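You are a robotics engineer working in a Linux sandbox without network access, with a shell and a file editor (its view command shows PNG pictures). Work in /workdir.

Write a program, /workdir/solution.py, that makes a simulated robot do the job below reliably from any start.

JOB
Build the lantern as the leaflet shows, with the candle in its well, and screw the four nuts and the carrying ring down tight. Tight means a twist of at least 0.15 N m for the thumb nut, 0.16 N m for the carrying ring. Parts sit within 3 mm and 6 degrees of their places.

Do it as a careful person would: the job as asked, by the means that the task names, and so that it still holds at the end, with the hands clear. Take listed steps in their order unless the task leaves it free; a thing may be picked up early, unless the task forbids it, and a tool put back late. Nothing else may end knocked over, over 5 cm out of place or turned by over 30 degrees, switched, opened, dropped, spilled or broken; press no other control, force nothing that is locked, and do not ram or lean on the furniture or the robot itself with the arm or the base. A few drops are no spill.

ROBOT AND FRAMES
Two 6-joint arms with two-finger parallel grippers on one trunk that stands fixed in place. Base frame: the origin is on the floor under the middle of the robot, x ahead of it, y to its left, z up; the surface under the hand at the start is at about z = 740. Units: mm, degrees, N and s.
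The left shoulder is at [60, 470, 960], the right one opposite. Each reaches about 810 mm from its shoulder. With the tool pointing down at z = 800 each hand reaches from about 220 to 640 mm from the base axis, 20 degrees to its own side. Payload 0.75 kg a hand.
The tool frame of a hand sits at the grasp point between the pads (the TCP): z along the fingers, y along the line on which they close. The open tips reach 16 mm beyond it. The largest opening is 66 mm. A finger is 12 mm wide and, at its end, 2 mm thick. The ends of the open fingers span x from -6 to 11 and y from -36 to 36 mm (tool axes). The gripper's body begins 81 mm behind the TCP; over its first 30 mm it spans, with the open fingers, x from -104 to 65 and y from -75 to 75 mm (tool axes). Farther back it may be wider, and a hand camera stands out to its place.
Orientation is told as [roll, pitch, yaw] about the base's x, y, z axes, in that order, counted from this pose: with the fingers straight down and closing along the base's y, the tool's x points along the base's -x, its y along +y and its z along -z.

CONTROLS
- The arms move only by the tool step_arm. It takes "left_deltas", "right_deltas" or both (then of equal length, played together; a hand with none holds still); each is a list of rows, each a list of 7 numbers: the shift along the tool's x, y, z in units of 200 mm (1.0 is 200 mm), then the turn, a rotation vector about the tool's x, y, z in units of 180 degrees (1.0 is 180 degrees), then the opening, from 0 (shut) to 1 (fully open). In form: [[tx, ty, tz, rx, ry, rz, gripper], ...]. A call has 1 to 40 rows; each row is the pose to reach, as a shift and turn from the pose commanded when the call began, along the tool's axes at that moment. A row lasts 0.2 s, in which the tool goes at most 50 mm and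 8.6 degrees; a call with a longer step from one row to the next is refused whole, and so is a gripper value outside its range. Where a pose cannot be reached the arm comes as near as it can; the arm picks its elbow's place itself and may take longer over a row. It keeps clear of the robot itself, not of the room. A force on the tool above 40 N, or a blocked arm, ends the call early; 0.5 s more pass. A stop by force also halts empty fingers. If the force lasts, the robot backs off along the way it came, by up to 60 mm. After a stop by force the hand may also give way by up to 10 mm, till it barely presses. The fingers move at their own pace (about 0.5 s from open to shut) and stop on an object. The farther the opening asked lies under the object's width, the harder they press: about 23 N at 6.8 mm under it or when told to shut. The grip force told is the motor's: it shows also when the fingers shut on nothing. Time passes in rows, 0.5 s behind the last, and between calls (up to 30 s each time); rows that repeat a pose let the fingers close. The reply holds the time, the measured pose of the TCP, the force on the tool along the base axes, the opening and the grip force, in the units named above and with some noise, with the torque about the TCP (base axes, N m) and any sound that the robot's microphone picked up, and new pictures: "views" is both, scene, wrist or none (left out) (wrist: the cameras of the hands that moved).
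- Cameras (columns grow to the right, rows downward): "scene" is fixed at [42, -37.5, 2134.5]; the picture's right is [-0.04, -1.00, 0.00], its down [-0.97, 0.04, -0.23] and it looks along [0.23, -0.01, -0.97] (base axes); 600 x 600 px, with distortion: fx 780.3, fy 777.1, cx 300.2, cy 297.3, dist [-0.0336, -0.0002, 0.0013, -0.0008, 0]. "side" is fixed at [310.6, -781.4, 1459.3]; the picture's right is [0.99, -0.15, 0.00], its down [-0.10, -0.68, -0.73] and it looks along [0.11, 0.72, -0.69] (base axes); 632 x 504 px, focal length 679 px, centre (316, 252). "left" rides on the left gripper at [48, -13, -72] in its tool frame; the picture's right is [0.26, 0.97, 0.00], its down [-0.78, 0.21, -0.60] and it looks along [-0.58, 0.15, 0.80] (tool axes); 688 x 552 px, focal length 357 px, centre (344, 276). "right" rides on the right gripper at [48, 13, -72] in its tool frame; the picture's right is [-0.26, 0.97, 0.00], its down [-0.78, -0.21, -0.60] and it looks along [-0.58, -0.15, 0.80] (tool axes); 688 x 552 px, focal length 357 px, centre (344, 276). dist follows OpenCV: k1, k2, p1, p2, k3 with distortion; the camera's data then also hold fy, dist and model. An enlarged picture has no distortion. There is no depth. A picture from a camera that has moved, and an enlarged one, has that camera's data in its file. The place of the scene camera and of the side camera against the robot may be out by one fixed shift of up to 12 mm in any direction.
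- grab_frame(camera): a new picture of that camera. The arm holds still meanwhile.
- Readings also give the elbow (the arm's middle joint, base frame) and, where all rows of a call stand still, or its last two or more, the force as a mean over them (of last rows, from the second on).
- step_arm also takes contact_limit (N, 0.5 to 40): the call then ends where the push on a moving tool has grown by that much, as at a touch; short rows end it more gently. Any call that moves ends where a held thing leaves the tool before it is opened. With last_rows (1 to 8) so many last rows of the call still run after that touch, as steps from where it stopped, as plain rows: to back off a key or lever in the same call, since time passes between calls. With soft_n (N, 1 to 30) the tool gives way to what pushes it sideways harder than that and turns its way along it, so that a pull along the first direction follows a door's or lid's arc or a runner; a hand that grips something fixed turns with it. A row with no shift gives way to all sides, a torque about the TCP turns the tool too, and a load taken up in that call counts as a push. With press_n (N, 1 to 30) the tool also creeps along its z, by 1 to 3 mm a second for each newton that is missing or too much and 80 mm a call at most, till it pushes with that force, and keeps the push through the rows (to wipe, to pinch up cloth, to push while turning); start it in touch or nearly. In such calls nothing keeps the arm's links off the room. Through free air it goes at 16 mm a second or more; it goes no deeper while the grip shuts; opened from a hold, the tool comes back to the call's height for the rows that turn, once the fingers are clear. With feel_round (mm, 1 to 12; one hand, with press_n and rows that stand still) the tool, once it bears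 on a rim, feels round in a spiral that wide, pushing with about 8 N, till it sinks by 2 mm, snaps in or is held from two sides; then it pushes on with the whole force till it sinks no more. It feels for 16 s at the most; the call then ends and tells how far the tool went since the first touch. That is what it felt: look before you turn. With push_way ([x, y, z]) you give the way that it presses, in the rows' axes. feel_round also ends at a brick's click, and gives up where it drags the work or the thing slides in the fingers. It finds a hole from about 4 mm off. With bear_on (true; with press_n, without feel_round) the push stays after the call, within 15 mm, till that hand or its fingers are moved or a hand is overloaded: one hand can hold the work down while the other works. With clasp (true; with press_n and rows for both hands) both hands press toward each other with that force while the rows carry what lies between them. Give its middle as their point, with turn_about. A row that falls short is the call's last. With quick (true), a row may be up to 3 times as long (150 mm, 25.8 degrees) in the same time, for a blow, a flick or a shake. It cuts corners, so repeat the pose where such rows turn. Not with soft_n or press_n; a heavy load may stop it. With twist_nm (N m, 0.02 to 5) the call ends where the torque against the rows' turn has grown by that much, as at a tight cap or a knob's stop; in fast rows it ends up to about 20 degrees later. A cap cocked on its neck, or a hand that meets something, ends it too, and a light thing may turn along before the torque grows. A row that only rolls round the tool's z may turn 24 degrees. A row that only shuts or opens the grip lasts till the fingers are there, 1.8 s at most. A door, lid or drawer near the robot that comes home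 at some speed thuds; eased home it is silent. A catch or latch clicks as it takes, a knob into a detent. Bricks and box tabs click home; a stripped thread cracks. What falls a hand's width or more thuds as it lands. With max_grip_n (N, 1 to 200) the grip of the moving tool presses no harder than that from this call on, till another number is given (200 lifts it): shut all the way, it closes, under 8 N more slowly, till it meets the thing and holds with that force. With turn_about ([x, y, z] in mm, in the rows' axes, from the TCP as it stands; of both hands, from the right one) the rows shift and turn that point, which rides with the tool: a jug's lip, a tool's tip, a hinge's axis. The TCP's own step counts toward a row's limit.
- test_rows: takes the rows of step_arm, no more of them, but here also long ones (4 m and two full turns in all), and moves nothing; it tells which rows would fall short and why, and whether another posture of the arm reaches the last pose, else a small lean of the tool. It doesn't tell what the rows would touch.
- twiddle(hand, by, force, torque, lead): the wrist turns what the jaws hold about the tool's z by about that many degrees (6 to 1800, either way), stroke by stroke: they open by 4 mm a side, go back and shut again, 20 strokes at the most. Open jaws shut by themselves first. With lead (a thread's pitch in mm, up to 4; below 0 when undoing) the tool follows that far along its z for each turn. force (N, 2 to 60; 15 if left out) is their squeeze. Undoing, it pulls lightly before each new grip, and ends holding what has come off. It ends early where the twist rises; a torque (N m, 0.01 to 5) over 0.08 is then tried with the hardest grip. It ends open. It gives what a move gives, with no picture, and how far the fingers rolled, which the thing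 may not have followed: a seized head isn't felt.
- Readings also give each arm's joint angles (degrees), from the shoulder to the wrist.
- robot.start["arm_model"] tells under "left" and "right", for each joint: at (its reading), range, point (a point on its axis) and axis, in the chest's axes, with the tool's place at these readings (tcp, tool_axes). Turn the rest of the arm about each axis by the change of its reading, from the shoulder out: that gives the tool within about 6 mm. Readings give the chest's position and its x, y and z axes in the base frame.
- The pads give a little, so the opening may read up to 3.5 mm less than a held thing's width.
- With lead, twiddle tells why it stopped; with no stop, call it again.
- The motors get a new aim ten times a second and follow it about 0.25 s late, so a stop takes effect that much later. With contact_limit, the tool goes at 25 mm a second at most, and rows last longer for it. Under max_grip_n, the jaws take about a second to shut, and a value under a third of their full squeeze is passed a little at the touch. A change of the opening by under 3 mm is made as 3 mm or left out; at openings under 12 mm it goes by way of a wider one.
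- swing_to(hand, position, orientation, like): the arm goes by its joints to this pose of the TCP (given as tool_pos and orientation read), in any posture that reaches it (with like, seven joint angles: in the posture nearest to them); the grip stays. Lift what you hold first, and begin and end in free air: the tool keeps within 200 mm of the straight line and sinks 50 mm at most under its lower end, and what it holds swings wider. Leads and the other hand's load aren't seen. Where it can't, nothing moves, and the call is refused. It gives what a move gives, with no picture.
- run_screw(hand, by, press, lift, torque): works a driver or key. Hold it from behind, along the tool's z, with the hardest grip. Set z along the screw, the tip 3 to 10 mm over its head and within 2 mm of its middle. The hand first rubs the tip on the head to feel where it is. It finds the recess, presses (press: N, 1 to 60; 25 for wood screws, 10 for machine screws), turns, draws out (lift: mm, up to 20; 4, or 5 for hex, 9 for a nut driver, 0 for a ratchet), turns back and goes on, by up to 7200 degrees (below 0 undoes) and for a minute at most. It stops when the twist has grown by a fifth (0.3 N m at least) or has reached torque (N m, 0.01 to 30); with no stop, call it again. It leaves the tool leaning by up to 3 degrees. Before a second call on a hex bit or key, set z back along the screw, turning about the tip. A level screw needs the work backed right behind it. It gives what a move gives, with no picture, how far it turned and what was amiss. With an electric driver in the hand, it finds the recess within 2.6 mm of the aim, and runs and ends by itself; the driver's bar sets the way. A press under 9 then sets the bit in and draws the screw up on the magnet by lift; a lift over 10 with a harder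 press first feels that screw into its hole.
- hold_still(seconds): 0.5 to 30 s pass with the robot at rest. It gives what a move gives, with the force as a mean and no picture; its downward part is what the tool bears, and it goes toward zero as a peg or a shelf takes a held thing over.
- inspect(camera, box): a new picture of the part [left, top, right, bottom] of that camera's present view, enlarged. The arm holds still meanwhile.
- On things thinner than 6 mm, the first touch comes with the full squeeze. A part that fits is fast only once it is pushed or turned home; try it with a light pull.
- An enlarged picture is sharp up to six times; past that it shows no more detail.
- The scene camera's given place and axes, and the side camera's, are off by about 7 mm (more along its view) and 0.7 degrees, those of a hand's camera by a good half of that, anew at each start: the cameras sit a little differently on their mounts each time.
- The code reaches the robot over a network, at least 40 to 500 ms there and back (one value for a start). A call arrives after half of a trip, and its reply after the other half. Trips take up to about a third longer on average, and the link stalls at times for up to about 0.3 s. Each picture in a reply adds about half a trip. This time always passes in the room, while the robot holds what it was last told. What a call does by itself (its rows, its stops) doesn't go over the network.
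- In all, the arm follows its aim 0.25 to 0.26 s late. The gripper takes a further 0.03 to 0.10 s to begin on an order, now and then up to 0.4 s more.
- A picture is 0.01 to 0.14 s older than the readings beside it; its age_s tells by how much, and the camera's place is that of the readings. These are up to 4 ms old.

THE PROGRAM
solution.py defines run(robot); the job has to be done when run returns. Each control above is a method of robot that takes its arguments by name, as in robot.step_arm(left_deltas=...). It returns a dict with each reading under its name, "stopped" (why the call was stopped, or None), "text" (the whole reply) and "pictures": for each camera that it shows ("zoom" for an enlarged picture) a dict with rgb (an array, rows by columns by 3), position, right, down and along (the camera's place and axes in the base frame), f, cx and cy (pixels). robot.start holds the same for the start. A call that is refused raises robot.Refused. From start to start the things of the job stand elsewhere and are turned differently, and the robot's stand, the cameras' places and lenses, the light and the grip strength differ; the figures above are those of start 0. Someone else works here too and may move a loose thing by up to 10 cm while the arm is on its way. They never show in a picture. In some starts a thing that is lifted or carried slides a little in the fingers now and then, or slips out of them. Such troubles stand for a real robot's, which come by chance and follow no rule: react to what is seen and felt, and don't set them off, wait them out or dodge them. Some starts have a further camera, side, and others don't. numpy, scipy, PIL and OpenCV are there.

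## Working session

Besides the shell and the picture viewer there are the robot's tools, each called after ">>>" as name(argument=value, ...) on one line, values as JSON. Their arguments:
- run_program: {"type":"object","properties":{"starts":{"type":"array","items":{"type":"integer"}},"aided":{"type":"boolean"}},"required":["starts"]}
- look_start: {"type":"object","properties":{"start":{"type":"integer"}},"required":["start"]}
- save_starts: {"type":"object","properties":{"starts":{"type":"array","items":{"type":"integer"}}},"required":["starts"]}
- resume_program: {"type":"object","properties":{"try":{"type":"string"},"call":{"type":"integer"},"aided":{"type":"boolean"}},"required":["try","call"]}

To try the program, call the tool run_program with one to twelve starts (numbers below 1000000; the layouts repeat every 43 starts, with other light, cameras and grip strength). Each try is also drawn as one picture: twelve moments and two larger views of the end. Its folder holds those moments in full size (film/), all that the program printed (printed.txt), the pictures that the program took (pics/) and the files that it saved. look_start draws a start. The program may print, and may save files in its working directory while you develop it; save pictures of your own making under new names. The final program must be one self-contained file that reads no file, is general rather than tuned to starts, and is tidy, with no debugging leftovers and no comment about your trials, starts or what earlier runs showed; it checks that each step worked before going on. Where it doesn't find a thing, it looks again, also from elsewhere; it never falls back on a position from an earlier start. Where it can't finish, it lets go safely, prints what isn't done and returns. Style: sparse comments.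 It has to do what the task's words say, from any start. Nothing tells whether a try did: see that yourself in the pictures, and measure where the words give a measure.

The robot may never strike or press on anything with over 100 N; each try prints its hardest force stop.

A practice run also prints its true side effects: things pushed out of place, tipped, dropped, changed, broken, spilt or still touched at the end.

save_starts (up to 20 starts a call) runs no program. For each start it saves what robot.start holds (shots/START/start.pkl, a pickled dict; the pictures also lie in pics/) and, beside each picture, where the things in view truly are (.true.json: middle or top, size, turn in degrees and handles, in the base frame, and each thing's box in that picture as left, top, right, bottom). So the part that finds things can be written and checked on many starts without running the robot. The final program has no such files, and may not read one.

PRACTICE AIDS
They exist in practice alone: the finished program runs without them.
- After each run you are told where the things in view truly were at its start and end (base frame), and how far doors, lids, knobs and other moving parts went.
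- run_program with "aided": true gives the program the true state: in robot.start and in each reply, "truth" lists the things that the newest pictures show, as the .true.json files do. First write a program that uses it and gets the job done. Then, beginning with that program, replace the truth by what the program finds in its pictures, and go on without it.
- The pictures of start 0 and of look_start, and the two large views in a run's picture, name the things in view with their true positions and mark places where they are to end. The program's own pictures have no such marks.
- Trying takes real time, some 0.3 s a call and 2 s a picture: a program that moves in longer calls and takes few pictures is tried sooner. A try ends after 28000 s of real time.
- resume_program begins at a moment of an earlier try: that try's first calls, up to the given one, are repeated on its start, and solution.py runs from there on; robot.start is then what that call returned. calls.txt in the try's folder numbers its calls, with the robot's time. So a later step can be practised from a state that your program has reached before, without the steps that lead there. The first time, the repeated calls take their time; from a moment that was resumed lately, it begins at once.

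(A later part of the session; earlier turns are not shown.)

```bash
cd /workdir && cat dev/src/80_job*
```

```text
# ---------------------------------------------------------------- the lantern

# A twist (N m) as high as the second shows at once that a screw is tight; a lower one has to be met several times.
TIGHT = (0.165, 0.24)


def centred(body, rest):
    return shifted(rest, -apply(rest, body.shape.middle) * (1, 1, 0))


class Job(Hands):
    def __init__(self, robot):
        super().__init__(robot)
        self.seats = self.world.seats
        self.site, self.surveyed, self.sited = None, False, False

    def survey(self):
        parts = [body for kind in BIG + SMALL for body in self.world.parts[kind]]
        self.park(*self.arms)
        sights = [self.sight(name) for name in self.cameras]
        for sight in sights:
            self.discover(sight, parts[:4])
        self.search(parts[:4])
        any(sight.find_leaflet() for sight in sights)
        for sight in sights:
            self.discover(sight, parts)
        self.front = sights[0].table_front()
        for post in self.world.parts["post"]:
            self.read_grooves(post, sights[0].close_up([post]), sights[0].camera)
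        for arm in self.arms:
            self.calibrate(arm)
        self.search(parts)
        self.map_table()
        self.surveyed = True

    def site_costs(self, sites):
        """How awkward it is to screw at each of these poses of the base, and how near other things are."""
        world = self.world
        small = [body for kind in SMALL for body in world.parts[kind]]
        relief = Relief(world, [self.base] + small)
        foot = Solid(box((-72, -72, 0), (72, 72, 1))).skin(24) @ sites[:, :3, :3].transpose(0, 2, 1) + sites[:, None, :3, 3]
        costs = sum(weight * (relief.height(foot, margin).max(1) > TABLE + 1)
                    for margin, weight in ((10, 1000), (26, 3), (44, 1)))
        spare = foot[..., 0].min(1) - self.front
        costs = costs + np.maximum(20 - spare, 0) / 10 + 1000 * (spare < 0) * (norm(sites[:, :3, 3] - self.base.p) > 1)
        for body in small:
            inside = abs(np.einsum("nji,nj->ni", sites[:, :3, :3], body.middle - sites[:, :3, 3])[:, :2]).max(1)
            costs = costs + 1.5 * (inside < 100 + body.shape.solids[0].radius)
        for point in [(50 * a, 50 * b, 185) for a, b in CORNERS] + [(0, 0, 255)]:
            at = sites[:, :3, :3] @ point + sites[:, :3, 3]
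            costs = costs + np.min([arm.strain(upright(arm, at)) for arm in self.arms], 0)
        return costs

    def choose_site(self):
        """Where the lantern is best built."""
        here = self.base.T
        places = grid((240, here[1, 3] - 140), (480, here[1, 3] + 140), 10).reshape(-1, 3)
        sites = np.array([here] + [flat(*p, yaw) for p in places for yaw in range(0, 90, 15)])
        costs = self.site_costs(sites) + norm(sites[:, :3, 3] - here[:3, 3]) / 120 - 5 * (np.arange(len(sites)) == 0)
        picked = [k for k in np.argsort(costs)[:600:4] if costs[k] < 500]
        sites, costs = sites[picked], costs[picked]
        for kind in ("post", "pane", "roof"):
            targets = [T for site in sites for T, _ in self.seat_targets(kind, site)]
            bodies = self.world.parts[kind]
            table = np.array([least_costs(self.arms, body, targets, self.seats[kind][0].entry + 12) for body in bodies])
            table = table.reshape(len(bodies), len(sites), len(bodies), -1).min(3).transpose(1, 0, 2)
            costs = costs + [0.7 * t[linear_sum_assignment(t)].sum() for t in table]
        best, least = here, np.inf
        for k in np.argsort(costs)[:15]:
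            if costs[k] < least:
                carry = plan_carry(self.arms, self.base, sites[k], self.cleared(sites[k]))[0] if picked[k] else 5
                if costs[k] + 0.3 * (carry - 5) < least:
                    best, least = sites[k], costs[k] + 0.3 * (carry - 5)
        return best

    def in_the_way(self, site):
        """The small parts that lie on the site, or too near it to be taken later."""
        found = []
        for body in (b for kind in SMALL for b in self.world.parts[kind]):
            gap = abs(apply(inv(site) @ body.T, body.shape.points)[:, :2]).max(1).min() - 72
            if gap < 14 or (gap < 90 and not self.can_take(body, body.T, site)):
                found.append(body)
        return found

    def cleared(self, site):
        small = [b for kind in SMALL for b in self.world.parts[kind]]
        return Relief(self.world, [self.base] + [b for b in small if abs(apply(inv(site), b.middle)[:2]).max() < 100])

    def seat_targets(self, kind, site=None):
        """The poses that a part of this kind may be brought to, with the lantern at site, and their seats."""
        found = []
        for seat in self.seats[kind]:
            local = seat.local if seat.parent is self.base else self.seats["roof"][0].local @ seat.local
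            if seat.body is None:
                found += [(T, seat) for T in seat.targets(seat.T if site is None else site @ local)]
        return found

    def can_take(self, body, T, site=None):
        """The best move of a body from T to its seat: now, or once the lantern stands at site."""
        targets = [T for T, _ in self.seat_targets(body.kind, site)]
        before = Relief(self.world, [body] + [self.base] * (site is not None), site)
        after = before if site is None else Relief(self.world, self.world.bodies)
        return plan_move(self.arms, body, T, targets[::1 + len(targets) // 30], self.seats[body.kind][0].entry + 12, before, after, True)

    def make_room(self):
        self.search([body for kind in BIG + SMALL for body in self.world.parts[kind]])
        self.site = self.choose_site()
        for body in self.in_the_way(self.site):
            self.ferry(body)
        if norm(self.site[:3, 3] - self.base.p) > 3:
            self.move_base()
        self.site, self.sited = None, True

    def free_places(self, body, rest, relief):
        """Where on the table there is room for a body in the pose rest, the handiest places first."""
        size = int(norm(apply(rest, body.shape.points)[:, :2]).max())
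        places = self.places[relief.height(self.places, size + 18) < TABLE + 1]
        strain = np.min([arm.strain(upright(arm, places + 20 * Z)) for arm in self.arms], 0).clip(0, 9)
        hemmed = sum(relief.height(places, size + margin) > TABLE + 30 for margin in (36, 60, 90))
        picked = []
        for place in places[np.argsort(norm(places - body.p) / 150 + strain + hemmed)]:
            if len(picked) < 30 and all(norm(place - other) > 40 for other in picked):
                picked.append(place)
        return picked

    def stopovers(self, body):
        """Free slots, or else free places on the table: for each, the poses that the body may take there."""
        for slot in self.world.slots.get(body.kind, []):
            if slot.empty:
                yield slot, slot.targets()
        if body.kind not in self.world.slots:
            ways = [rest for rest, _ in ways_to_rest(body.kind)][:1 + (body.kind == "ring")]
            rests = [centred(body, rest @ flat(0, 0, 0, roll)) for rest in ways for roll in (0, 180)[:len(ways)]]
            for place in self.free_places(body, rests[0], Relief(self.world, [body], self.site)):
                yield None, [flat(*place, yaw) @ rest for rest in rests for yaw in range(0, 360, 30)]

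    def ferry(self, body, limit=np.inf):
        """Sets a part down where it is easier than limit to bring it to its seat. Tells whether it did."""
        before, after, options = Relief(self.world, [body]), Relief(self.world, [body], self.site), []
        for slot, targets in self.stopovers(body):
            if body.kind == "ring":
                targets = [T for T in targets if T[2, :3] @ body.T[2, :3] > 0.5]
                targets = [T for T in targets if self.can_take(body, T, self.site)]
            move = targets and plan_move(self.arms, body, body.T, targets, 30, before, after)
            onward = move and self.can_take(body, move.target, self.site)
            if onward:
                options.append((0.5 * move.cost + onward.cost, onward.cost, move, slot))
            if len(options) >= 4:
                break
        options = [option for option in options if option[1] < limit]
        if not options and limit == np.inf:
            raise Trouble(f"the {body.kind} cannot be brought to its place")
        if options:
            _, _, move, slot = min(options, key=lambda option: option[0])
            self.reach_for(move, body)
            self.close_on(move, body)
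            self.stow(move.arm, body, slot, move.target)
        return bool(options)

    def stow(self, arm, body, slot, target):
        if slot:
            self.insert(arm, body, slot, target)
        else:
            self.lift(arm, body)
            self.set_down(arm, body, target)

    def move_base(self):
        """Carries the base to the site with both hands."""
        base, grasps = self.base, GRASPS["base"]
        _, way, holds = plan_carry(self.arms, base, self.site, Relief(self.world, [base]))
        if way is None:
            raise Trouble("the base cannot be carried")
        for arm, G in zip(self.arms, holds):
            arm.opening = grasps.opening
            self.approach(arm, base, shifted(base.T @ G, 45 * Z), alone=arm is self.arms[0])
        way[0], way[1] = base.T, shifted(base.T, (way[1][2, 3] - TABLE) * Z)
        goals = [base.T @ G for G in holds]
        play({arm: arm.line(T, 12) for arm, T in zip(self.arms, goals)})
        for arm, T in zip(self.arms, goals):
            arm.settle(T, PAD, 1.2, 3)
        for arm in self.arms:
            arm.shut(grasps.width)
            self.check_hold(arm, base)
        way = [between(A, B, t) for A, B in zip(way, way[1:]) for t in np.linspace(0, 1, 2 + int(norm(B[:3, 3] - A[:3, 3]) / 8))[1:]]
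        stopped = play({arm: [arm.solve(T @ G) for T in way + way[-1:]] for arm, G in zip(self.arms, holds)}, free=False)
        base.rest(level(between(*(arm.T @ inv(G) for arm, G in zip(self.arms, holds)), 0.5), ways_to_rest("base")), 4, 2)
        for arm in self.arms:
            arm.play([arm.q], free=False)
            arm.grip(grasps.opening)
        play({arm: arm.line(shifted(arm.T, 45 * Z), 12) for arm in self.arms})
        if not self.sees(self.arms[0], base) or stopped:
            raise Trouble("the base did not arrive")

    def choose(self, kind):
        """The next part of a kind, its seat and the way there, if there is one."""
        loose = [b for b in self.world.parts[kind] if b.seat is None]
        self.search(loose)
        loose.sort(key=lambda b: norm(b.p - shoulder(self.nearest_arm(b.p).hand)))
        seats = [seat for seat in self.seats[kind] if seat.body is None]
        rise = seats[0].entry + 12
        table = np.array([[least_costs(self.arms, body, seat.targets(), rise).min() for seat in seats] for body in loose])
        pairs = [(body, seat) for body in loose for seat in seats if norm((body.p - seat.T[:3, 3])[:2]) < 15]
        pairs += [(body, seats[k]) for body, k in zip(loose, linear_sum_assignment(table)[1])]
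        for body, seat in pairs + [(body, seat) for body in loose for seat in seats]:
            relief = Relief(self.world, [body])
            move = plan_move(self.arms, body, body.T, seat.targets(), rise, relief, relief, True)
            if move:
                return body, seat, move
        return loose[0], None, None

    def install(self, kind):
        body, seat, move = self.choose(kind)
        if move is None:
            return self.ferry(body)
        if move.cost > 13 and not seat.guides(body) and self.ferry(body, move.cost - 5):
            return
        self.reach_for(move, body)
        if not seat.takes(body):
            self.close_on(move, body)
            self.insert(move.arm, body, seat, move.target)
        body.attach(seat.parent)
        self.world.assume(body, seat.nearest(body), (0.5, 0.5, 20 if seat.thread else 0.05, 0.2, 0.2, 2))
        body.seat = seat
        if kind == "pane":
            self.review_posts(self.eyes(move.arm, body)[0])

    def review_posts(self, arm):
        """Notes the posts that the hand's last picture shows lifted onto the rims of their sockets."""
        for seat in self.seats["post"]:
            post = seat.body
            if post and self.world.prefer(arm.view, arm.camera, post, [shifted(seat.local, 5 * Z)], 5):
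                post.seat = None
                post.loosen((1, 1, 1, 0.5, 0.5, 5))

    def insert(self, arm, body, seat, target):
        """Brings a held body into a seat or slot, lets go and checks that it stays."""
        guided = seat.guides(body)
        if not guided:
            self.lift(arm, body)
            self.travel(arm, shifted(target, (seat.T[2, 3] + seat.entry + 12 - target[2, 3]) * Z) @ inv(body.local))
            self.check_hold(arm, body)
        if body.kind in ("pane", "ring"):
            self.stand_by(arm, apply(seat.T, (seat.entry + 10) * Z), seat.T[:3, 1] if body.kind == "pane" else None)
        if not self.watch(arm, body, seat, 2) and not guided:
            self.peek(arm, body, seat)
        if not guided:
            self.check_room(arm, body, seat)
            self.enter(arm, body, seat)
        if not seat.thread:
            self.lower(arm, body, seat)
        self.let_go(arm, body, arm.width + 10)
        body.attach(seat.parent)
        body.loosen((0.7, 0.7, 1.5, 0.7, 0.7, 1))
        seat.holder.nudge(1, 0.7)
        self.confirm(arm, body)
        if not seat.takes(body):
            raise Trouble(f"the {body.kind} does not sit in its place")

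    def watch(self, arm, body, seat, slack=1):
        """Measures a held body against what it goes into. Tells whether that showed."""
        self.check_hold(arm, body)
        seat.holder.nudge(1.0, 0.7)
        body.slacken(slack)
        first, *others = self.eyes(arm, body)
        seen = self.look(first, seat.parent, body)
        if body not in seen:
            raise Trouble(f"the {body.kind} was not seen in the hand")
        seen += [b for eye in others for b in self.look(eye, seat.parent, body, wary=False)]
        return seat.holder in seen or seat.parent in seen

    def check_room(self, arm, body, seat):
        """A body that has slipped in the fingers may leave the hand no way to bring it home."""
        T = self.over(body, seat, seat.entry * seat.thread)
        slipped = norm(untwist(body.local @ body.pinch)) > 8
        if slipped and (Relief(self.world).room(apply(T, hand_points(arm.gap)), 0) < -4 or np.isinf(arm.strain(T))):
            raise Trouble(f"the {body.kind} has slipped in the fingers")

    def peek(self, arm, body, seat):
        """Steps back to see past a held body."""
        here, holder = arm.T, seat.holder
        back = -unit(arm.camera.T[:3, 2] * (1, 1, 0))
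        for far in (90, 150):
            self.travel(arm, arm.pose_at(raised(arm, shifted(here, far * back), here[2, 3] + 5)))
            holder.nudge(far / 30, far / 50)
            if holder in self.look(arm):
                return self.travel(arm, self.over(body, seat, seat.entry + 12))
        raise Trouble(f"the {holder.kind} was not seen")

    @staticmethod
    def over(body, seat, height):
        """The tool's pose with the held body so high above its seat."""
        return shifted(seat.nearest(body), height * Z) @ inv(body.local)

    def enter(self, arm, body, seat):
        """Sways a held body on the rod, grooves or well until it sinks in."""
        twist_by, ease = 2.0 * (body.kind in ("pane", "roof")), 0
        for attempt in range(14):
            foot = body.local[:3, 3]
            arm.settle(self.over(body, seat, seat.entry + 5), foot, 1.3, 3)
            T = self.over(body, seat, seat.entry + ease)
            arm.sway(T, foot, (0.5, 3.5), (2, min(5 + attempt, 9)), (0, twist_by), lead_in=arm.line(T, 2))
            ease += np.clip((arm.force[2] - 4.5) / 3, -1, 1.5)
            for _ in range(3):
                bearing = arm.force[2] > 4.5
                self.watch(arm, body, seat)
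                if seat.guides(body) and seat.sunk(body) > seat.bite:
                    return
                if bearing or seat.sunk(body) > seat.bite:
                    break
                T = self.over(body, seat, seat.entry - seat.sunk(body) - 2)
                arm.sway(T, foot, (1, 3), (1.5, 3), (0, twist_by / 2), 6, arm.line(T, 2))
            for _ in range(3):
                if seat.miss(body)[2] < seat.entry + 7:
                    arm.move(shifted(arm.T, (seat.entry + 14 - seat.miss(body)[2]) * Z), step=6)
            body.square(arm.tool)
            self.watch(arm, body, seat)
        raise Trouble(f"the {body.kind} did not go in")

    def lower(self, arm, body, seat):
        """Slides a held body down its guide and works it home."""
        for attempt in range(14 if body.kind == "post" else 7):
            height, middle = seat.miss(body)[2], apply(body.local, body.shape.middle)
            T = self.over(body, seat, max(height - 3, 0) if body.kind == "post" else 0)
            if height > 16:
                arm.move(self.over(body, seat, 8), step=12, free=False, contact_limit=14)
            elif body.kind != "post" or height < 3.3:
                arm.sway(self.over(body, seat, 0), middle, (1, 3), (0, 1.5), rows=4, lead_in=arm.line(T, 3))
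            elif attempt % 2 or attempt == 0:
                arm.sway(self.over(body, seat, 5), middle, (0, 2.5), (1, 3), (2.5, 1), 18, arm.line(T, 3))
            else:
                arm.grip(arm.width + 4)
                arm.sway(arm.T, middle, (0, 0), (5, 5))
                arm.move(T)
                arm.grip(0)
                body.loosen((0.5, 0.5, 3, 1, 1, 1))
            self.watch(arm, body, seat)
            if seat.miss(body)[2] < 1.5:
                return
            if norm(seat.miss(body)[:2]) > 8:
                break
        raise Trouble(f"the {body.kind} did not go home")

    @staticmethod
    def stroke_start(arm, seat, height=0.0, ahead=1.0):
        """The tool's pose with the wrist wound back over a nut or the ring, whose axis lies ahead of the tool's."""
        body, way = seat.body, SIDE[arm.hand]
        at = apply(seat.T, (0, 0, max(seat.miss(body)[2], 0) + height + (4.5 if body.kind == "ring" else 6.5)))
        q = arm.solve(upright(arm, at) @ arm.wrist.local @ arm.tool.local)
        q[5] = -158 * way
        if body.kind == "ring":
            askew = wrap(yaw_of(arm.pose_at(q) @ pose(R=TOOL_DOWN)) - yaw_of(body.T) - 68, 180) + 68
            q[5] += way * np.clip(askew, 0, 136)
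        return arm.pose_at(q) @ pose(-ahead * X)

    def screw(self, seat):
        """Turns a nut or the ring down stroke by stroke, and then tightens it slowly."""
        body, ring = seat.body, seat.kind == "ring"
        arm = min(self.arms, key=lambda arm: arm.strain(upright(arm, body.p + 20 * Z)))
        width, opening, span, clear = (24, 50, 180, 55) if ring else (20.5, 31, 316, 26)
        arm.opening, snug, firm = opening, False, 0.0
        self.approach(arm, body, self.stroke_start(arm, seat, clear))
        arm.move(self.stroke_start(arm, seat, 4), step=12)
        for stroke in range(26):
            arm.settle(self.stroke_start(arm, seat, ahead=3 if snug else 1), PAD, 1.2, 4)
            arm.shut(width)
            self.check_hold(arm, body)
            start, twisted = arm.q[5], 0.0
            if snug:
                # pressing keeps the lantern from spinning under the ring, but costs the pads some of their hold
                arm.bear(-8 * ring * Z)
                twisted = self.tighten(arm)
                snug = twisted > 0.1
            else:
                # the strokes walk the lantern about, so they lean toward its site
                astray = (apply(self.site @ inv(self.base.T), body.p) - body.p) * (stroke > 0)
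                arm.bear(unit(astray) * min(norm(astray) / 3, 3) - 5 * Z)
                snug = bool(arm.roll(span, 12, twist_nm=0.15))
            firm += np.interp(twisted, TIGHT, (0, 1))
            rolled = abs(arm.q[5] - start)
            by = rolled / 3 if twisted > 0.1 else rolled
            body.local = body.local @ flat(0, 0, -by / 360, -by)
            body.loosen((0.2, 0.2, 0.5, 0.3, 0.3, 4 + 6 * snug))
            arm.bear(0 * Z)
            arm.grip(opening)
            if firm < 1:
                arm.roll(-rolled, 23.5)
            self.base.nudge(1.5, 1 + 3 * snug)
            if body not in self.look(arm, self.base, body):
                self.world.prefer(arm.view, arm.camera, body, [body.local @ flat(0, 0, 0, a) for a in range(20, 180, 20)], 0)
                self.confirm(arm, body)
            if firm >= 1:
                seat.tight = seat.holds(body)
                break
        arm.rise(clear + 20)
        if not seat.tight:
            raise Trouble(f"the {body.kind} did not come tight")

    @staticmethod
    def tighten(arm):
        """Turns on in small steps until the twist is ample or the pads slip. Returns the most twist held."""
        most = 0.0
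        for _ in range(20):
            arm.roll(3, 1.5)
            if arm.torque > 0.16:
                most = max(most, arm.twist_felt())
            if most > TIGHT[1] or not arm.gripping:
                break
        return most

    def put_back(self, arm, body):
        """Sets a held body down wherever that is easiest."""
        relief = Relief(self.world)
        options = [(slot, T) for slot, targets in self.stopovers(body) for T in targets]
        tools = np.array([T for _, T in options]).reshape(-1, 4, 4) @ inv(body.local)
        costs = arm.strain(tools) + arm.strain(shifted(tools, 40 * Z)) + norm(tools[:, :3, 3] - arm.tool.p) / 200
        for k in np.argsort(costs)[:np.isfinite(costs).sum()]:
            if np.isfinite(relief.crowding(tools[k], arm.width + 14)):
                return self.stow(arm, body, *options[k])
        raise Trouble(f"there is no place to set the {body.kind} down")

    def free_hands(self):
        """Leaves a held part on its guide or at a free place, and raises the hands."""
        for arm in self.arms:
            body = arm.held
            seats = self.seats[body.kind] + self.world.slots.get(body.kind, []) if body else []
            seat = next((seat for seat in seats if seat.guides(body)), None)
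            if body and not arm.gripping:
                body.forget()
            elif seat:
                self.let_go(arm, body, arm.width + 10)
                body.attach(seat.parent)
                body.loosen((1, 1, 8, 2, 2, 2))
                self.confirm(arm, body)
            elif body:
                self.put_back(arm, body)
            if arm.opening == 0:
                arm.play([arm.q], free=False)
                arm.grip(min(arm.gap + 12, MAX_GAP))
                arm.rise(50)

    def recover(self):
        self.free_hands()
        self.park(*self.arms)
        if self.base.found:
            self.base.nudge(3, 2)
            sight = self.sight("scene")
            if not sight.confirms(self.base, 0.5):
                sight.track(self.base)

    def unfinished(self):
        return [seat for seats in self.seats.values() for seat in seats if not seat.done]

    def advance(self):
        kind = self.unfinished()[0].kind
        started = [seat for seat in self.unfinished() if seat.body is not None]
        if not self.surveyed:
            self.survey()
        elif not self.sited:
            self.make_room()
        elif started:
            self.screw(started[0])
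        else:
            self.install(kind)

    def build(self):
        step, setbacks = self.advance, 0
        for _ in range(100):
            if setbacks > 15 or not self.unfinished():
                break
            try:
                step()
                step = self.advance
            except (Trouble, self.robot.Refused) as trouble:
                print(trouble)
                setbacks += 1
                step = self.advance if isinstance(trouble, Moved) else self.recover
        self.withdraw()

    def withdraw(self):
        for _ in range(3):
            try:
                self.free_hands()
                self.park(*self.arms)
                break
            except (Trouble, self.robot.Refused) as trouble:
                print(trouble)
        left = [f"a {seat.kind} is not {'tight' if seat.body else 'in its place'}" for seat in self.unfinished()]
        print("Not done: " + "; ".join(left) if left else "The lantern is built.")


def run(robot):
    Job(robot).build()
```

```bash
cd /workdir && cat dev/src/70_hands.py dev/src/60_plan.py
```

```text
# ---------------------------------------------------------------- seeing and handling

BIG = ("base", "rack", "board", "roof")
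SMALL = ("candle", "cowl", "nut", "ring")


class Moved(Trouble):
    """A part is not where it was planned to be taken."""


class Hands:
    """Looking, travelling, taking and letting go."""

    def __init__(self, robot):
        self.robot, self.world = robot, World()
        self.arms = [Arm(robot, self.world, hand) for hand in SIDE]
        self.base = self.world.one("base")
        self.cameras = {name: Frame(self.world, View(picture).told, None, (7, 7, 12, 0.7, 0.7, 0.7))
                        for name, picture in robot.start["pictures"].items() if name not in SIDE}
        self.front, self.places = 170.0, None

    def sight(self, name):
        def enlarge(box):
            return View(self.robot.inspect(camera=name, box=box)["pictures"]["zoom"])
        return Sight(self.world, View(self.robot.grab_frame(camera=name)["pictures"][name]), self.cameras[name], enlarge)

    def look(self, arm, *wanted, wary=True):
        """Corrects the estimate by a picture of the hand's camera. Returns the bodies that were seen."""
        world, view, camera, seen = self.world, arm.picture(), arm.camera, []
        marks = [b for b in world.bodies if b.kind in BIG and b.parent is None]
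        apart = [b for b in wanted if b not in marks]
        if max(np.sqrt(np.diag(b.doubt_in(camera))[:3]).max() for b in marks[:2]) > 6:
            world.measure(view, camera, [b for mark in marks for b in mark.load()], noise=ROUGH_NOISE, least=0.45)
        for body in sorted(marks, key=lambda b: b in wanted):
            group = [b for b in body.load() if b.kind != "pane" and not any(map(b.under, apart))]
            if world.measure(view, camera, group if body is self.base else [body], wary=wary and body in wanted).good:
                seen.append(body)
        for body in apart:
            edge_on = body.kind == "pane" and abs(unit(camera.p - body.middle) @ body.T[:3, 1]) < 0.3
            group = [b for b in body.load() if b is body or b not in apart]
            if world.measure(view, camera, group, 0.5, wary and body is apart[-1],
                             noise=EDGE_ON_NOISE if edge_on else FIT_NOISE).good:
                seen.append(body)
        return seen

    def eyes(self, arm, body):
        """This hand and one that stands by, the one that sees the body better first."""
        eyes = [arm] + [other for other in self.arms if other is not arm and not other.parked]
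        return eyes[::-1] if body.kind == "pane" else eyes

    def sees(self, arm, body):
        seen = False
        for eye in self.eyes(arm, body):
            seen |= body in self.look(eye, body, wary=not seen)
        return seen

    def stand_by(self, arm, point, facing=None):
        """Brings the free hand to where it sees a point from the side, clear of the working arm."""
        other = next(other for other in self.arms if other is not arm)
        self.park(other)
        relief, lens = Relief(self.world, walls=arm.skin()), other.camera.local
        ray, options = lens[:3, :3] @ unit((0, -0.25, 1)), []
        for toward in range(0, 360, 12):
            for tilt in (22, 32, 42):
                R = rot(toward * Z) @ rot(-tilt * Y) @ TOOL_DOWN
                askew = 0 if facing is None else 1 - abs(R @ ray @ facing)
                options += [(12 * askew ** 2 + far / 60, pose(point - R @ (lens[:3, 3] + far * ray), R))
                            for far in (230, 270, 310, 360) if askew < 0.6]
        costs, poses = map(np.array, zip(*options))
        costs = costs + 0.5 * other.strain(poses)
        for q in other.solve(poses[np.argsort(costs)[:np.isfinite(costs).sum()]]):
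            if relief.room(other.skin(q), 40) > 25:
                path = other.curve(route(other, q, Relief(self.world), 1050))
                if all(relief.room(other.skin(at), 30) > 10 for at in path):
                    return other.play(path + path[-1:])

    def park(self, *arms):
        arms = [arm for arm in arms if not arm.parked]
        if arms:
            relief = Relief(self.world) if self.world.bodies else None
            play({arm: arm.curve(route(arm, PARKED, relief, 1050) if relief else [raised(arm, arm.T, 1060), PARKED])
                  for arm in arms})

    def travel(self, arm, T, alone=True):
        if alone:
            self.park(*(other for other in self.arms if other is not arm))
        floor = 1050 if arm.q[0] < -30 else 0
        path = arm.curve(route(arm, arm.solve(T), Relief(self.world), floor))
        if arm.play(path + path[-1:]):
            raise Trouble("the arm was stopped on its way")

    def vantage(self, arm, point, distance=290, roll=0, lowest=1000):
        """A pose from which the hand's camera shows a point above the fingers."""
        toward = np.degrees(np.arctan2(*(point - shoulder(arm.hand))[1::-1]))
        ray = arm.camera.local[:3, :3] @ unit((0, -0.3, 1))
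        poses = []
        for yaw in range(-150, 151, 30):
            for tilt in range(-15, 50, 15):
                R = rot(tilt * np.cross(-Z, heading(toward))) @ rot((0, 0, toward + yaw)) @ TOOL_DOWN
                poses += [(abs(yaw - roll) / 25 + abs(far - distance) / 40,
                           pose(point - R @ (arm.camera.local[:3, 3] + far * ray), R))
                          for far in range(distance - 40, distance + 200, 40)]
        costs, poses = map(np.array, zip(*poses))
        costs = costs + arm.strain(poses) + np.where(poses[:, 2, 3] < lowest, np.inf, 0)
        return poses[costs.argmin()] if np.isfinite(costs.min()) else None

    def nearest_arm(self, point):
        return min(self.arms, key=lambda arm: norm(point - shoulder(arm.hand)))

    def calibrate(self, arm):
        """Learns how the arm's readings are out, from views of the parts with the wrist in several postures."""
        marks = [b for b in self.world.bodies if b.kind in BIG]
        point = (self.base.p + min(marks, key=lambda b: norm(b.p - shoulder(arm.hand))).p) / 2
        for roll in (-90, 0, 90):
            self.travel(arm, self.vantage(arm, point, 330, roll))
            arm.sight_fingers(arm.picture())
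            self.look(arm)

    def discover(self, sight, bodies, any_way=False):
        world, given_up = self.world, set()
        for body in bodies:
            if not body.found and body.kind not in given_up:
                ways = ways_to_rest(body.kind)[:None if any_way or body.tumbled else 1]
                seats = [s for s in world.slots.get(body.kind, []) + world.seats.get(body.kind, [])
                         if self.places is not None and s.empty]
                if not (sight.discover(body, ways) or sight.finds_in(body, seats)):
                    given_up.add(body.kind)
        return all(body.found for body in bodies)

    def search(self, bodies):
        """Looks for lost things with the fixed cameras, and then with the hands from many places."""
        if all(body.found for body in bodies):
            return
        self.park(*self.arms)
        if any(self.discover(self.sight(name), bodies) for name in self.cameras):
            return
        points = grid((240, -520), (660, 460), 190).reshape(-1, 3)
        lost = next(body for body in bodies if not body.found)
        points = sorted(points, key=lambda point: norm(point - lost.p))
        for roll in (0, 120):
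            for point in sorted(points[:6], key=lambda p: p[1]) + sorted(points[6:], key=lambda p: p[1]):
                arm = self.nearest_arm(point)
                T = self.vantage(arm, point, roll=roll)
                if T is not None:
                    self.travel(arm, T)
                    if self.base.found:
                        self.look(arm)
                    if self.discover(Sight(self.world, arm.picture(), arm.camera), bodies, any_way=roll > 0):
                        return
        raise Trouble(f"the {next(body.kind for body in bodies if not body.found)} was not found")

    def map_table(self):
        """The places between the parts, and in front of them, where something may be set down."""
        P = np.vstack([apply(b.T, b.shape.points) for b in self.world.bodies if b.kind != "leaflet"])[:, :2]
        P = np.vstack([P, P * (0, 1)])
        planes = ConvexHull(P).equations
        places = grid((max(self.front + 35, 225), AREA[0][1]), AREA[1], 12).reshape(-1, 3)
        self.places = places[(places[:, :2] @ planes[:, :2].T + planes[:, 2]).max(1) < -20]

    def read_grooves(self, post, view, camera):
        """Turns a post's estimate to where its grooves fit best. Tells whether that changed it."""
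        others = [post.local @ flat(0, 0, 0, yaw) for yaw in (90, 180, 270)]
        changed = self.world.prefer(view, camera, post, others, 1.5, ROUGH_NOISE)
        if changed:
            post.put(post.local, post.parent, (1, 1, 0.3, 0.2, 0.2, 1.5))
        return changed

    def set_down(self, arm, body, target):
        """Stands a held body on the table."""
        self.travel(arm, shifted(target, 25 * Z) @ inv(body.local))
        self.check_hold(arm, body)
        body.slacken(2)
        self.look(arm, body)
        T = target @ inv(body.local)
        arm.move(shifted(T, 3 * Z), step=10)
        arm.sway(T, PAD, (1, 2), (0, 0), rows=2, lead_in=arm.line(T, 2))
        self.let_go(arm, body, arm.width + 14)
        body.rest(level(body.T, ways_to_rest(body.kind)), 3, 4)
        self.confirm(arm, body)

    def approach(self, arm, body, T, alone=True):
        """Brings a hand to T, over a body, and makes sure that the body is still there."""
        before = body.T
        self.travel(arm, T, alone)
        body.nudge(1.5, 1.5)
        self.confirm(arm, body)
        if body.kind == "post":
            self.read_grooves(body, arm.view, arm.camera)
        if norm(body.p - before[:3, 3]) > 12 or norm(rotvec(inv(before) @ body.T)) > 12:
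            raise Moved(f"the {body.kind} has moved")

    def reach_for(self, move, body):
        goal = body.T @ move.taken
        move.arm.opening = move.opening
        self.approach(move.arm, body, shifted(goal, standoff(body, body.T, goal) * Z))

    def confirm(self, arm, body):
        """Makes sure that a body is at or near its estimate."""
        if not self.sees(arm, body):
            body.forget()
            self.discover(Sight(self.world, arm.view, arm.camera), [body])
            raise Moved(f"the {body.kind} is not where it was")
        body.tumbled = False

    def close_on(self, move, body):
        arm, goal = move.arm, body.T @ move.taken
        arm.move(shifted(goal, 4 * Z), step=18)
        arm.move(goal, step=3)
        arm.settle(goal, PAD, 1.5, 2)
        arm.shut(move.width)
        if not arm.gripping:
            body.nudge(5, 5)
            raise Trouble(f"the {body.kind} was not grasped")
        body.pinch, body.tumbled = move.held, True
        body.square(arm.tool)

    def lift(self, arm, body):
        arm.move(shifted(arm.T, (34 if body.kind in ("pane", "post") else 22) * Z), step=15)
        self.check_hold(arm, body)

    @staticmethod
    def check_hold(arm, body):
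        if not arm.gripping:
            raise Trouble(f"the {body.kind} is not in the fingers")

    def let_go(self, arm, body, opening):
        """Eases off, opens and draws the hand up."""
        arm.play([arm.q], free=False)
        body.attach(None)
        arm.grip(min(opening, MAX_GAP))
        arm.move(shifted(arm.T, standoff(body, body.T, arm.T) * Z), step=15)


# ---------------------------------------------------------------- planning

FINGER_SKIN = {side: solid.skin(5) for side, solid in FINGERS.items()}
PALM_SKIN = np.vstack([solid.skin(14) for solid in PALM + [LENS]])
LANTERN = np.vstack([Solid(box((-72, -72, 0), (72, 72, 158))).skin(4), Solid(prism(28, 150, 210)).skin(4)])


def hand_points(gap):
    return np.vstack([P + side * gap / 2 * Y for side, P in FINGER_SKIN.items()] + [PALM_SKIN])


class Relief:
    """The heights of all that stands on the table, widened by a margin."""
    CELL, ORIGIN, SIZE = 2.0, np.array([-300, -1100]), (700, 1100)

    def __init__(self, world, but=(), site=None, walls=np.zeros((0, 3))):
        P = [apply(b.T, b.shape.skin) for b in world.bodies if b not in but and b.parent not in world.tools]
        P = np.vstack(P + [walls + 1000 * Z] + ([] if site is None else [apply(site, LANTERN)]))
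        self.plain, self.widened, self.known = np.full(self.SIZE, TABLE, np.float32), {}, {}
        (x0, x1), (y0, y1) = self.cells(PLATFORM.points[[0, -1]])
        self.plain[x0:x1, y0:y1] = PLATFORM.points[-1, 2] + 28
        np.maximum.at(self.plain, self.cells(P), P[:, 2])

    def cells(self, P):
        at = np.clip((P[..., :2] - self.ORIGIN) / self.CELL, 0, np.array(self.SIZE) - 1).astype(int)
        return at[..., 0], at[..., 1]

    def height(self, P, margin):
        if margin not in self.widened:
            size = 2 * int(round(margin / self.CELL)) + 1
            self.widened[margin] = cv2.dilate(self.plain, cv2.getStructuringElement(cv2.MORPH_ELLIPSE, (size, size)))
        return self.widened[margin][self.cells(P)]

    def room(self, P, margin):
        return (P[..., 2] - self.height(P, margin)).min(-1)

    def crowding(self, T, gap, least=4):
        """How tight it is for a hand at T; infinite with less than the least margin."""
        key = (gap, least, *np.rint(T[:3] * (100, 100, 100, 2)).ravel())
            P = apply(T, hand_points(gap))
            P[-len(PALM_SKIN):, 2] -= 4
            steps = ((least, np.inf), (8, 2.7), (16, 0.7))
            self.known[key] = next((cost for margin, cost in steps if self.room(P, margin) < 0.2), 0)


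class Grasps:
    """Ways to hold a part: the tool's pose in its frame to take it, and once the pads have squared it."""

    def __init__(self, width, yaws, tilts, spots, skews=(0,), clearance=9, deeper=0):
        self.width, self.opening = width, min(width + 2 * clearance, MAX_GAP)
        taken, held, costs = [], [], []
        for spot, cost in spots:
            spot = spot if np.ndim(spot) == 2 else pose(spot)
            for yaw in yaws:
                for tilt in tilts:
                    for skew_by in skews:
                        G = pose(R=rot(tilt * Y) @ TOOL_DOWN) @ pose(deeper * Z - PAD)
                        taken.append(spot @ flat(0, 0, 0, yaw + skew_by) @ G)
                        held.append(spot @ flat(0, 0, 0, yaw) @ G)
                        costs.append(cost + abs(skew_by))
        self.taken, self.held, self.costs = map(np.array, (taken, held, costs))


def both_ways(*tilts):
    return [0] + [sign * t for t in tilts for sign in (1, -1)]


def hoop_spots():
    """Where the hoop of a lying ring can be pinched."""
    rest = ways_to_rest("ring")[0][0]
    for angle in range(-100, 101, 25):
        out = rot(angle * Y) @ Z
        x, y, z = apply(rest, 28.7 * Z + 15 * out)
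        across = rest[:3, :3] @ out
        for height in (3.6, 5.2, 7):
            yield inv(rest) @ flat(x, y, height, np.degrees(np.arctan2(-across[0], across[1]))), 3 + abs(height - z + 1) / 2


ROUND, SQUARE = range(0, 360, 15), range(0, 360, 90)
STEEP, FLAT = both_ways(12, 22, 31, 39, 46), both_ways(45, 55, 65, 78, 90, 106)[1:]
GRASPS = {
    "post": Grasps(22, SQUARE, STEEP, [((0, 0, 62), 0), ((0, 0, 78), 0.5), ((0, 0, 95), 1.5), ((0, 0, 106), 3)]),
    "pane": Grasps(3, (0, 180), STEEP + [55, -55], [((0, 0, 78), 0), ((0, 0, 92), 0.4), ((0, 0, 102), 1)]
                   + [((x, 0, 102), 5) for x in (-22, 22)], (0, 8, -8, 15, -15), 11),
    "candle": Grasps(44, ROUND, STEEP, [((0, 0, 42), 0), ((0, 0, 51), 0.7)], clearance=8),
    "roof": Grasps(34, SQUARE, STEEP, [((0, 0, 27), 0), ((0, 0, 33), 1)]),
    "cowl": Grasps(54, ROUND, STEEP, [((0, 0, 3.6), 0), ((0, 0, 5.2), 0.3), ((0, 0, 7.5), 1.5)]),
    "nut": Grasps(20.5, ROUND, STEEP, [((0, 0, 7), 0), ((0, 0, 9), 1)]),
    "ring": Grasps(24, (0, 180), STEEP, [((0, 0, 5), 0), ((0, 0, 7), 0.5)]),
    "base": Grasps(5.5, ROUND, STEEP, [((0, 0, 128), 0)], clearance=11),
}
ROLLED = [side + roll for side in (90, 270) for roll in both_ways(11, 22, 33)]
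LYING_GRASPS = {
    "post": [Grasps(22, (90, 270), FLAT, [((0, 0, 75), 0), ((0, 0, 100), 1)], deeper=3)],
    "candle": [Grasps(44, ROUND, FLAT, [((0, 0, 40), 0)], clearance=8, deeper=8)],
    "ring": [Grasps(24, ROLLED, FLAT + [122, -122, 138, -138], [((0, 0, 6), 0)], clearance=12, deeper=4.5),
             Grasps(6, (0, 180), STEEP, hoop_spots(), clearance=6.5)],
}


class Move:
    """One way to take a part to a pose."""

    def __init__(self, cost, arm, grasps, k, target):
        self.cost, self.arm, self.target = cost, arm, target
        self.taken, self.held, self.width, self.opening = grasps.taken[k], grasps.held[k], grasps.width, grasps.opening


def grasps_for(body, T):
    return [GRASPS[body.kind]] if lean_of(T) < 30 else LYING_GRASPS.get(body.kind, [])


def standoff(body, T, tool):
    """How far above its grasp the hand is clear of a body at T."""
    return max(30.0, apply(T, body.shape.points)[:, 2].max() + 14 - apply(tool, TIP * Z)[..., 2])


def upright(arm, points):
    """Poses of a hand that points straight down, with its pads at the points and its wrist not rolled."""
    out = unit((points - shoulder(arm.hand)) * (1, 1, 0))
    T = np.zeros(out.shape[:-1] + (4, 4))
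    T[..., :3, 0], T[..., :3, 1], T[..., :3, 2], T[..., :3, 3], T[..., 3, 3] = -out, np.cross(Z, out), -Z, points + PAD[2] * Z, 1
    return T


def move_costs(arm, grasps, T, targets, rise, watched):
    """How awkward each grasp is for each target. A watched move is better with the camera looking down."""
    picks = T @ grasps.taken
    costs = grasps.costs + arm.strain(picks) + 0.3 * arm.strain(shifted(picks, 50 * Z)) + 8 * abs(picks[:, 2, 1])
    ks = np.flatnonzero(np.isfinite(costs) & (abs(picks[:, 2, 1]) < 0.2) & (lean_of(picks) > 120))
    puts = targets[None] @ grasps.held[ks, None]
    table = np.full((len(picks), len(targets)), np.inf)
    table[ks] = (costs[ks, None] + 0.5 * (arm.strain(puts) + arm.strain(shifted(puts, rise * Z)))
                 + abs(arm.solve(puts)[..., 5] - arm.solve(picks[ks])[:, None, 5]) / 150
                 + watched * (np.maximum(-puts[..., 2, 0] - 0.15, 0) / 0.13) ** 2)
    return table


def plan_move(arms, body, T, targets, rise, before, after, watched=False):
    """The best way to take a body from T to one of the targets, arriving from rise mm above it."""
    best, limit = None, 45
    for grasps in grasps_for(body, T)[:1 if watched else 2]:
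        costs = np.array([move_costs(arm, grasps, T, np.array(targets), rise, watched) + 0.5 * (arm.q[0] < -30)
                          for arm in arms])
        for a, k, j in zip(*np.unravel_index(np.argsort(costs, axis=None), costs.shape)):
            if costs[a, k, j] >= limit:
                break
            cost = costs[a, k, j] + before.crowding(T @ grasps.taken[k], grasps.opening)
            if cost < limit:
                cost += after.crowding(targets[j] @ grasps.held[k], grasps.width + 8, 8 if body.kind == "candle" else 4)
            if cost < limit:
                best, limit = Move(cost, arms[a], grasps, k, targets[j]), cost
    return best


def least_costs(arms, body, targets, rise):
    """For each target, how awkward the best watched move of a body is, whatever stands about."""
    return np.min([np.full(len(targets), 25)] + [move_costs(arm, grasps, body.T, np.array(targets), rise, True).min(0)
                                                 for arm in arms for grasps in grasps_for(body, body.T)[:1]], 0)


def plan_carry(arms, base, site, relief):
    """How both hands can take the base by two opposite rods: the poses it goes through and each hand's grasp."""
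    grasps, outline, best = GRASPS["base"], base.shape.solids[0].skin(8), (np.inf, None, None)
    hand = hand_points(grasps.opening)[::4]
    for turn in wrap(yaw_of(site) - yaw_of(base.T), 90) + np.array([0, 90, -90]):
        for late in (0, 0.8, 0.4):
            ts = np.linspace(0, 1, 16)
            way = np.array([flat(*base.p + t * (site[:3, 3] - base.p), yaw_of(base.T) + turn * np.clip((t - late) / (1 - late), 0, 1))
                            for t in ts])
            lift = 16 + max(relief.height(apply(T, outline), 8).max() for T in way) - TABLE
            for a, b in CORNERS:
                cost, holds = abs(turn) / 30 + late + (lift / 20) ** 2, []
                for arm, rod in zip(arms, (flat(50 * a, 50 * b, 0), flat(-50 * a, -50 * b, 0))):
                    G = rod @ grasps.held
                    apart = ((hand @ G[:, :3, :3].transpose(0, 2, 1) + G[:, None, :3, 3]) @ unit(rod[:3, 3])).min(1)
                    costs = sum(arm.strain(shifted(T @ G, lift * Z)) for T in way[::5]) / 2 + np.maximum(45 - apart, 0) / 5
                    costs[apart < 25] = np.inf
                    k = next((k for k in np.argsort(costs)[:20]
                              if all(np.isfinite(relief.crowding(T @ G[k], grasps.opening)) for T in way[::15])), None)
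                    cost += np.inf if k is None else costs[k]
                    holds.append(G[k])
                if cost < best[0]:
                    best = cost, [way[0], *shifted(way, lift * Z), way[-1]], holds
    return best


def raised(arm, T, z):
    """Joint angles for T lifted to z, drawn in toward the shoulder where that is out of reach."""
    T = shifted(T, max(z - T[2, 3], 0) * Z)
    w = apply(T, -HAND * Z) - shoulder(arm.hand)
    spare = np.sqrt(max(597 ** 2 - w[2] ** 2, 1)) - norm(w[:2])
    return np.clip(arm.solve(shifted(T, min(spare, 0) * unit(w * (1, 1, 0)))), LOWEST, HIGHEST)


def route(arm, q, relief, floor=0):
    """The corners of a way to the joint angles q that clears the table's things."""
    load = [apply(b.local, b.shape.hull) for b in arm.world.bodies if b.parent is arm.tool]
    P = np.vstack([hand_points(max(arm.gap, arm.opening))[::3]] + load)

    def room(q):
        return relief.room(apply(arm.pose_at(q), P), 16)

    start, end = arm.T, arm.pose_at(q)
    best = None
    for z in range(int(max(min(start[2, 3], end[2, 3]), floor)), 1240, 25):
        tops = [raised(arm, T, z) if T[2, 3] < z else at for T, at in ((start, arm.q), (end, q))]
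        count = int(max(norm(start[:3, 3] - end[:3, 3]) / 18, abs(tops[0] - tops[1]).max() / 7)) + 2
        least = min(room(at) for at in np.linspace(*tops, count))
        if best is None or least > best[0]:
            best = least, z
        if least > (12 if count < 5 else 24):
            break
    up, down = ([raised(arm, T, z) for z in np.arange(best[1], T[2, 3] + 5, -45)] for T in (start, end))
    return up[::-1] + down + [q]
```

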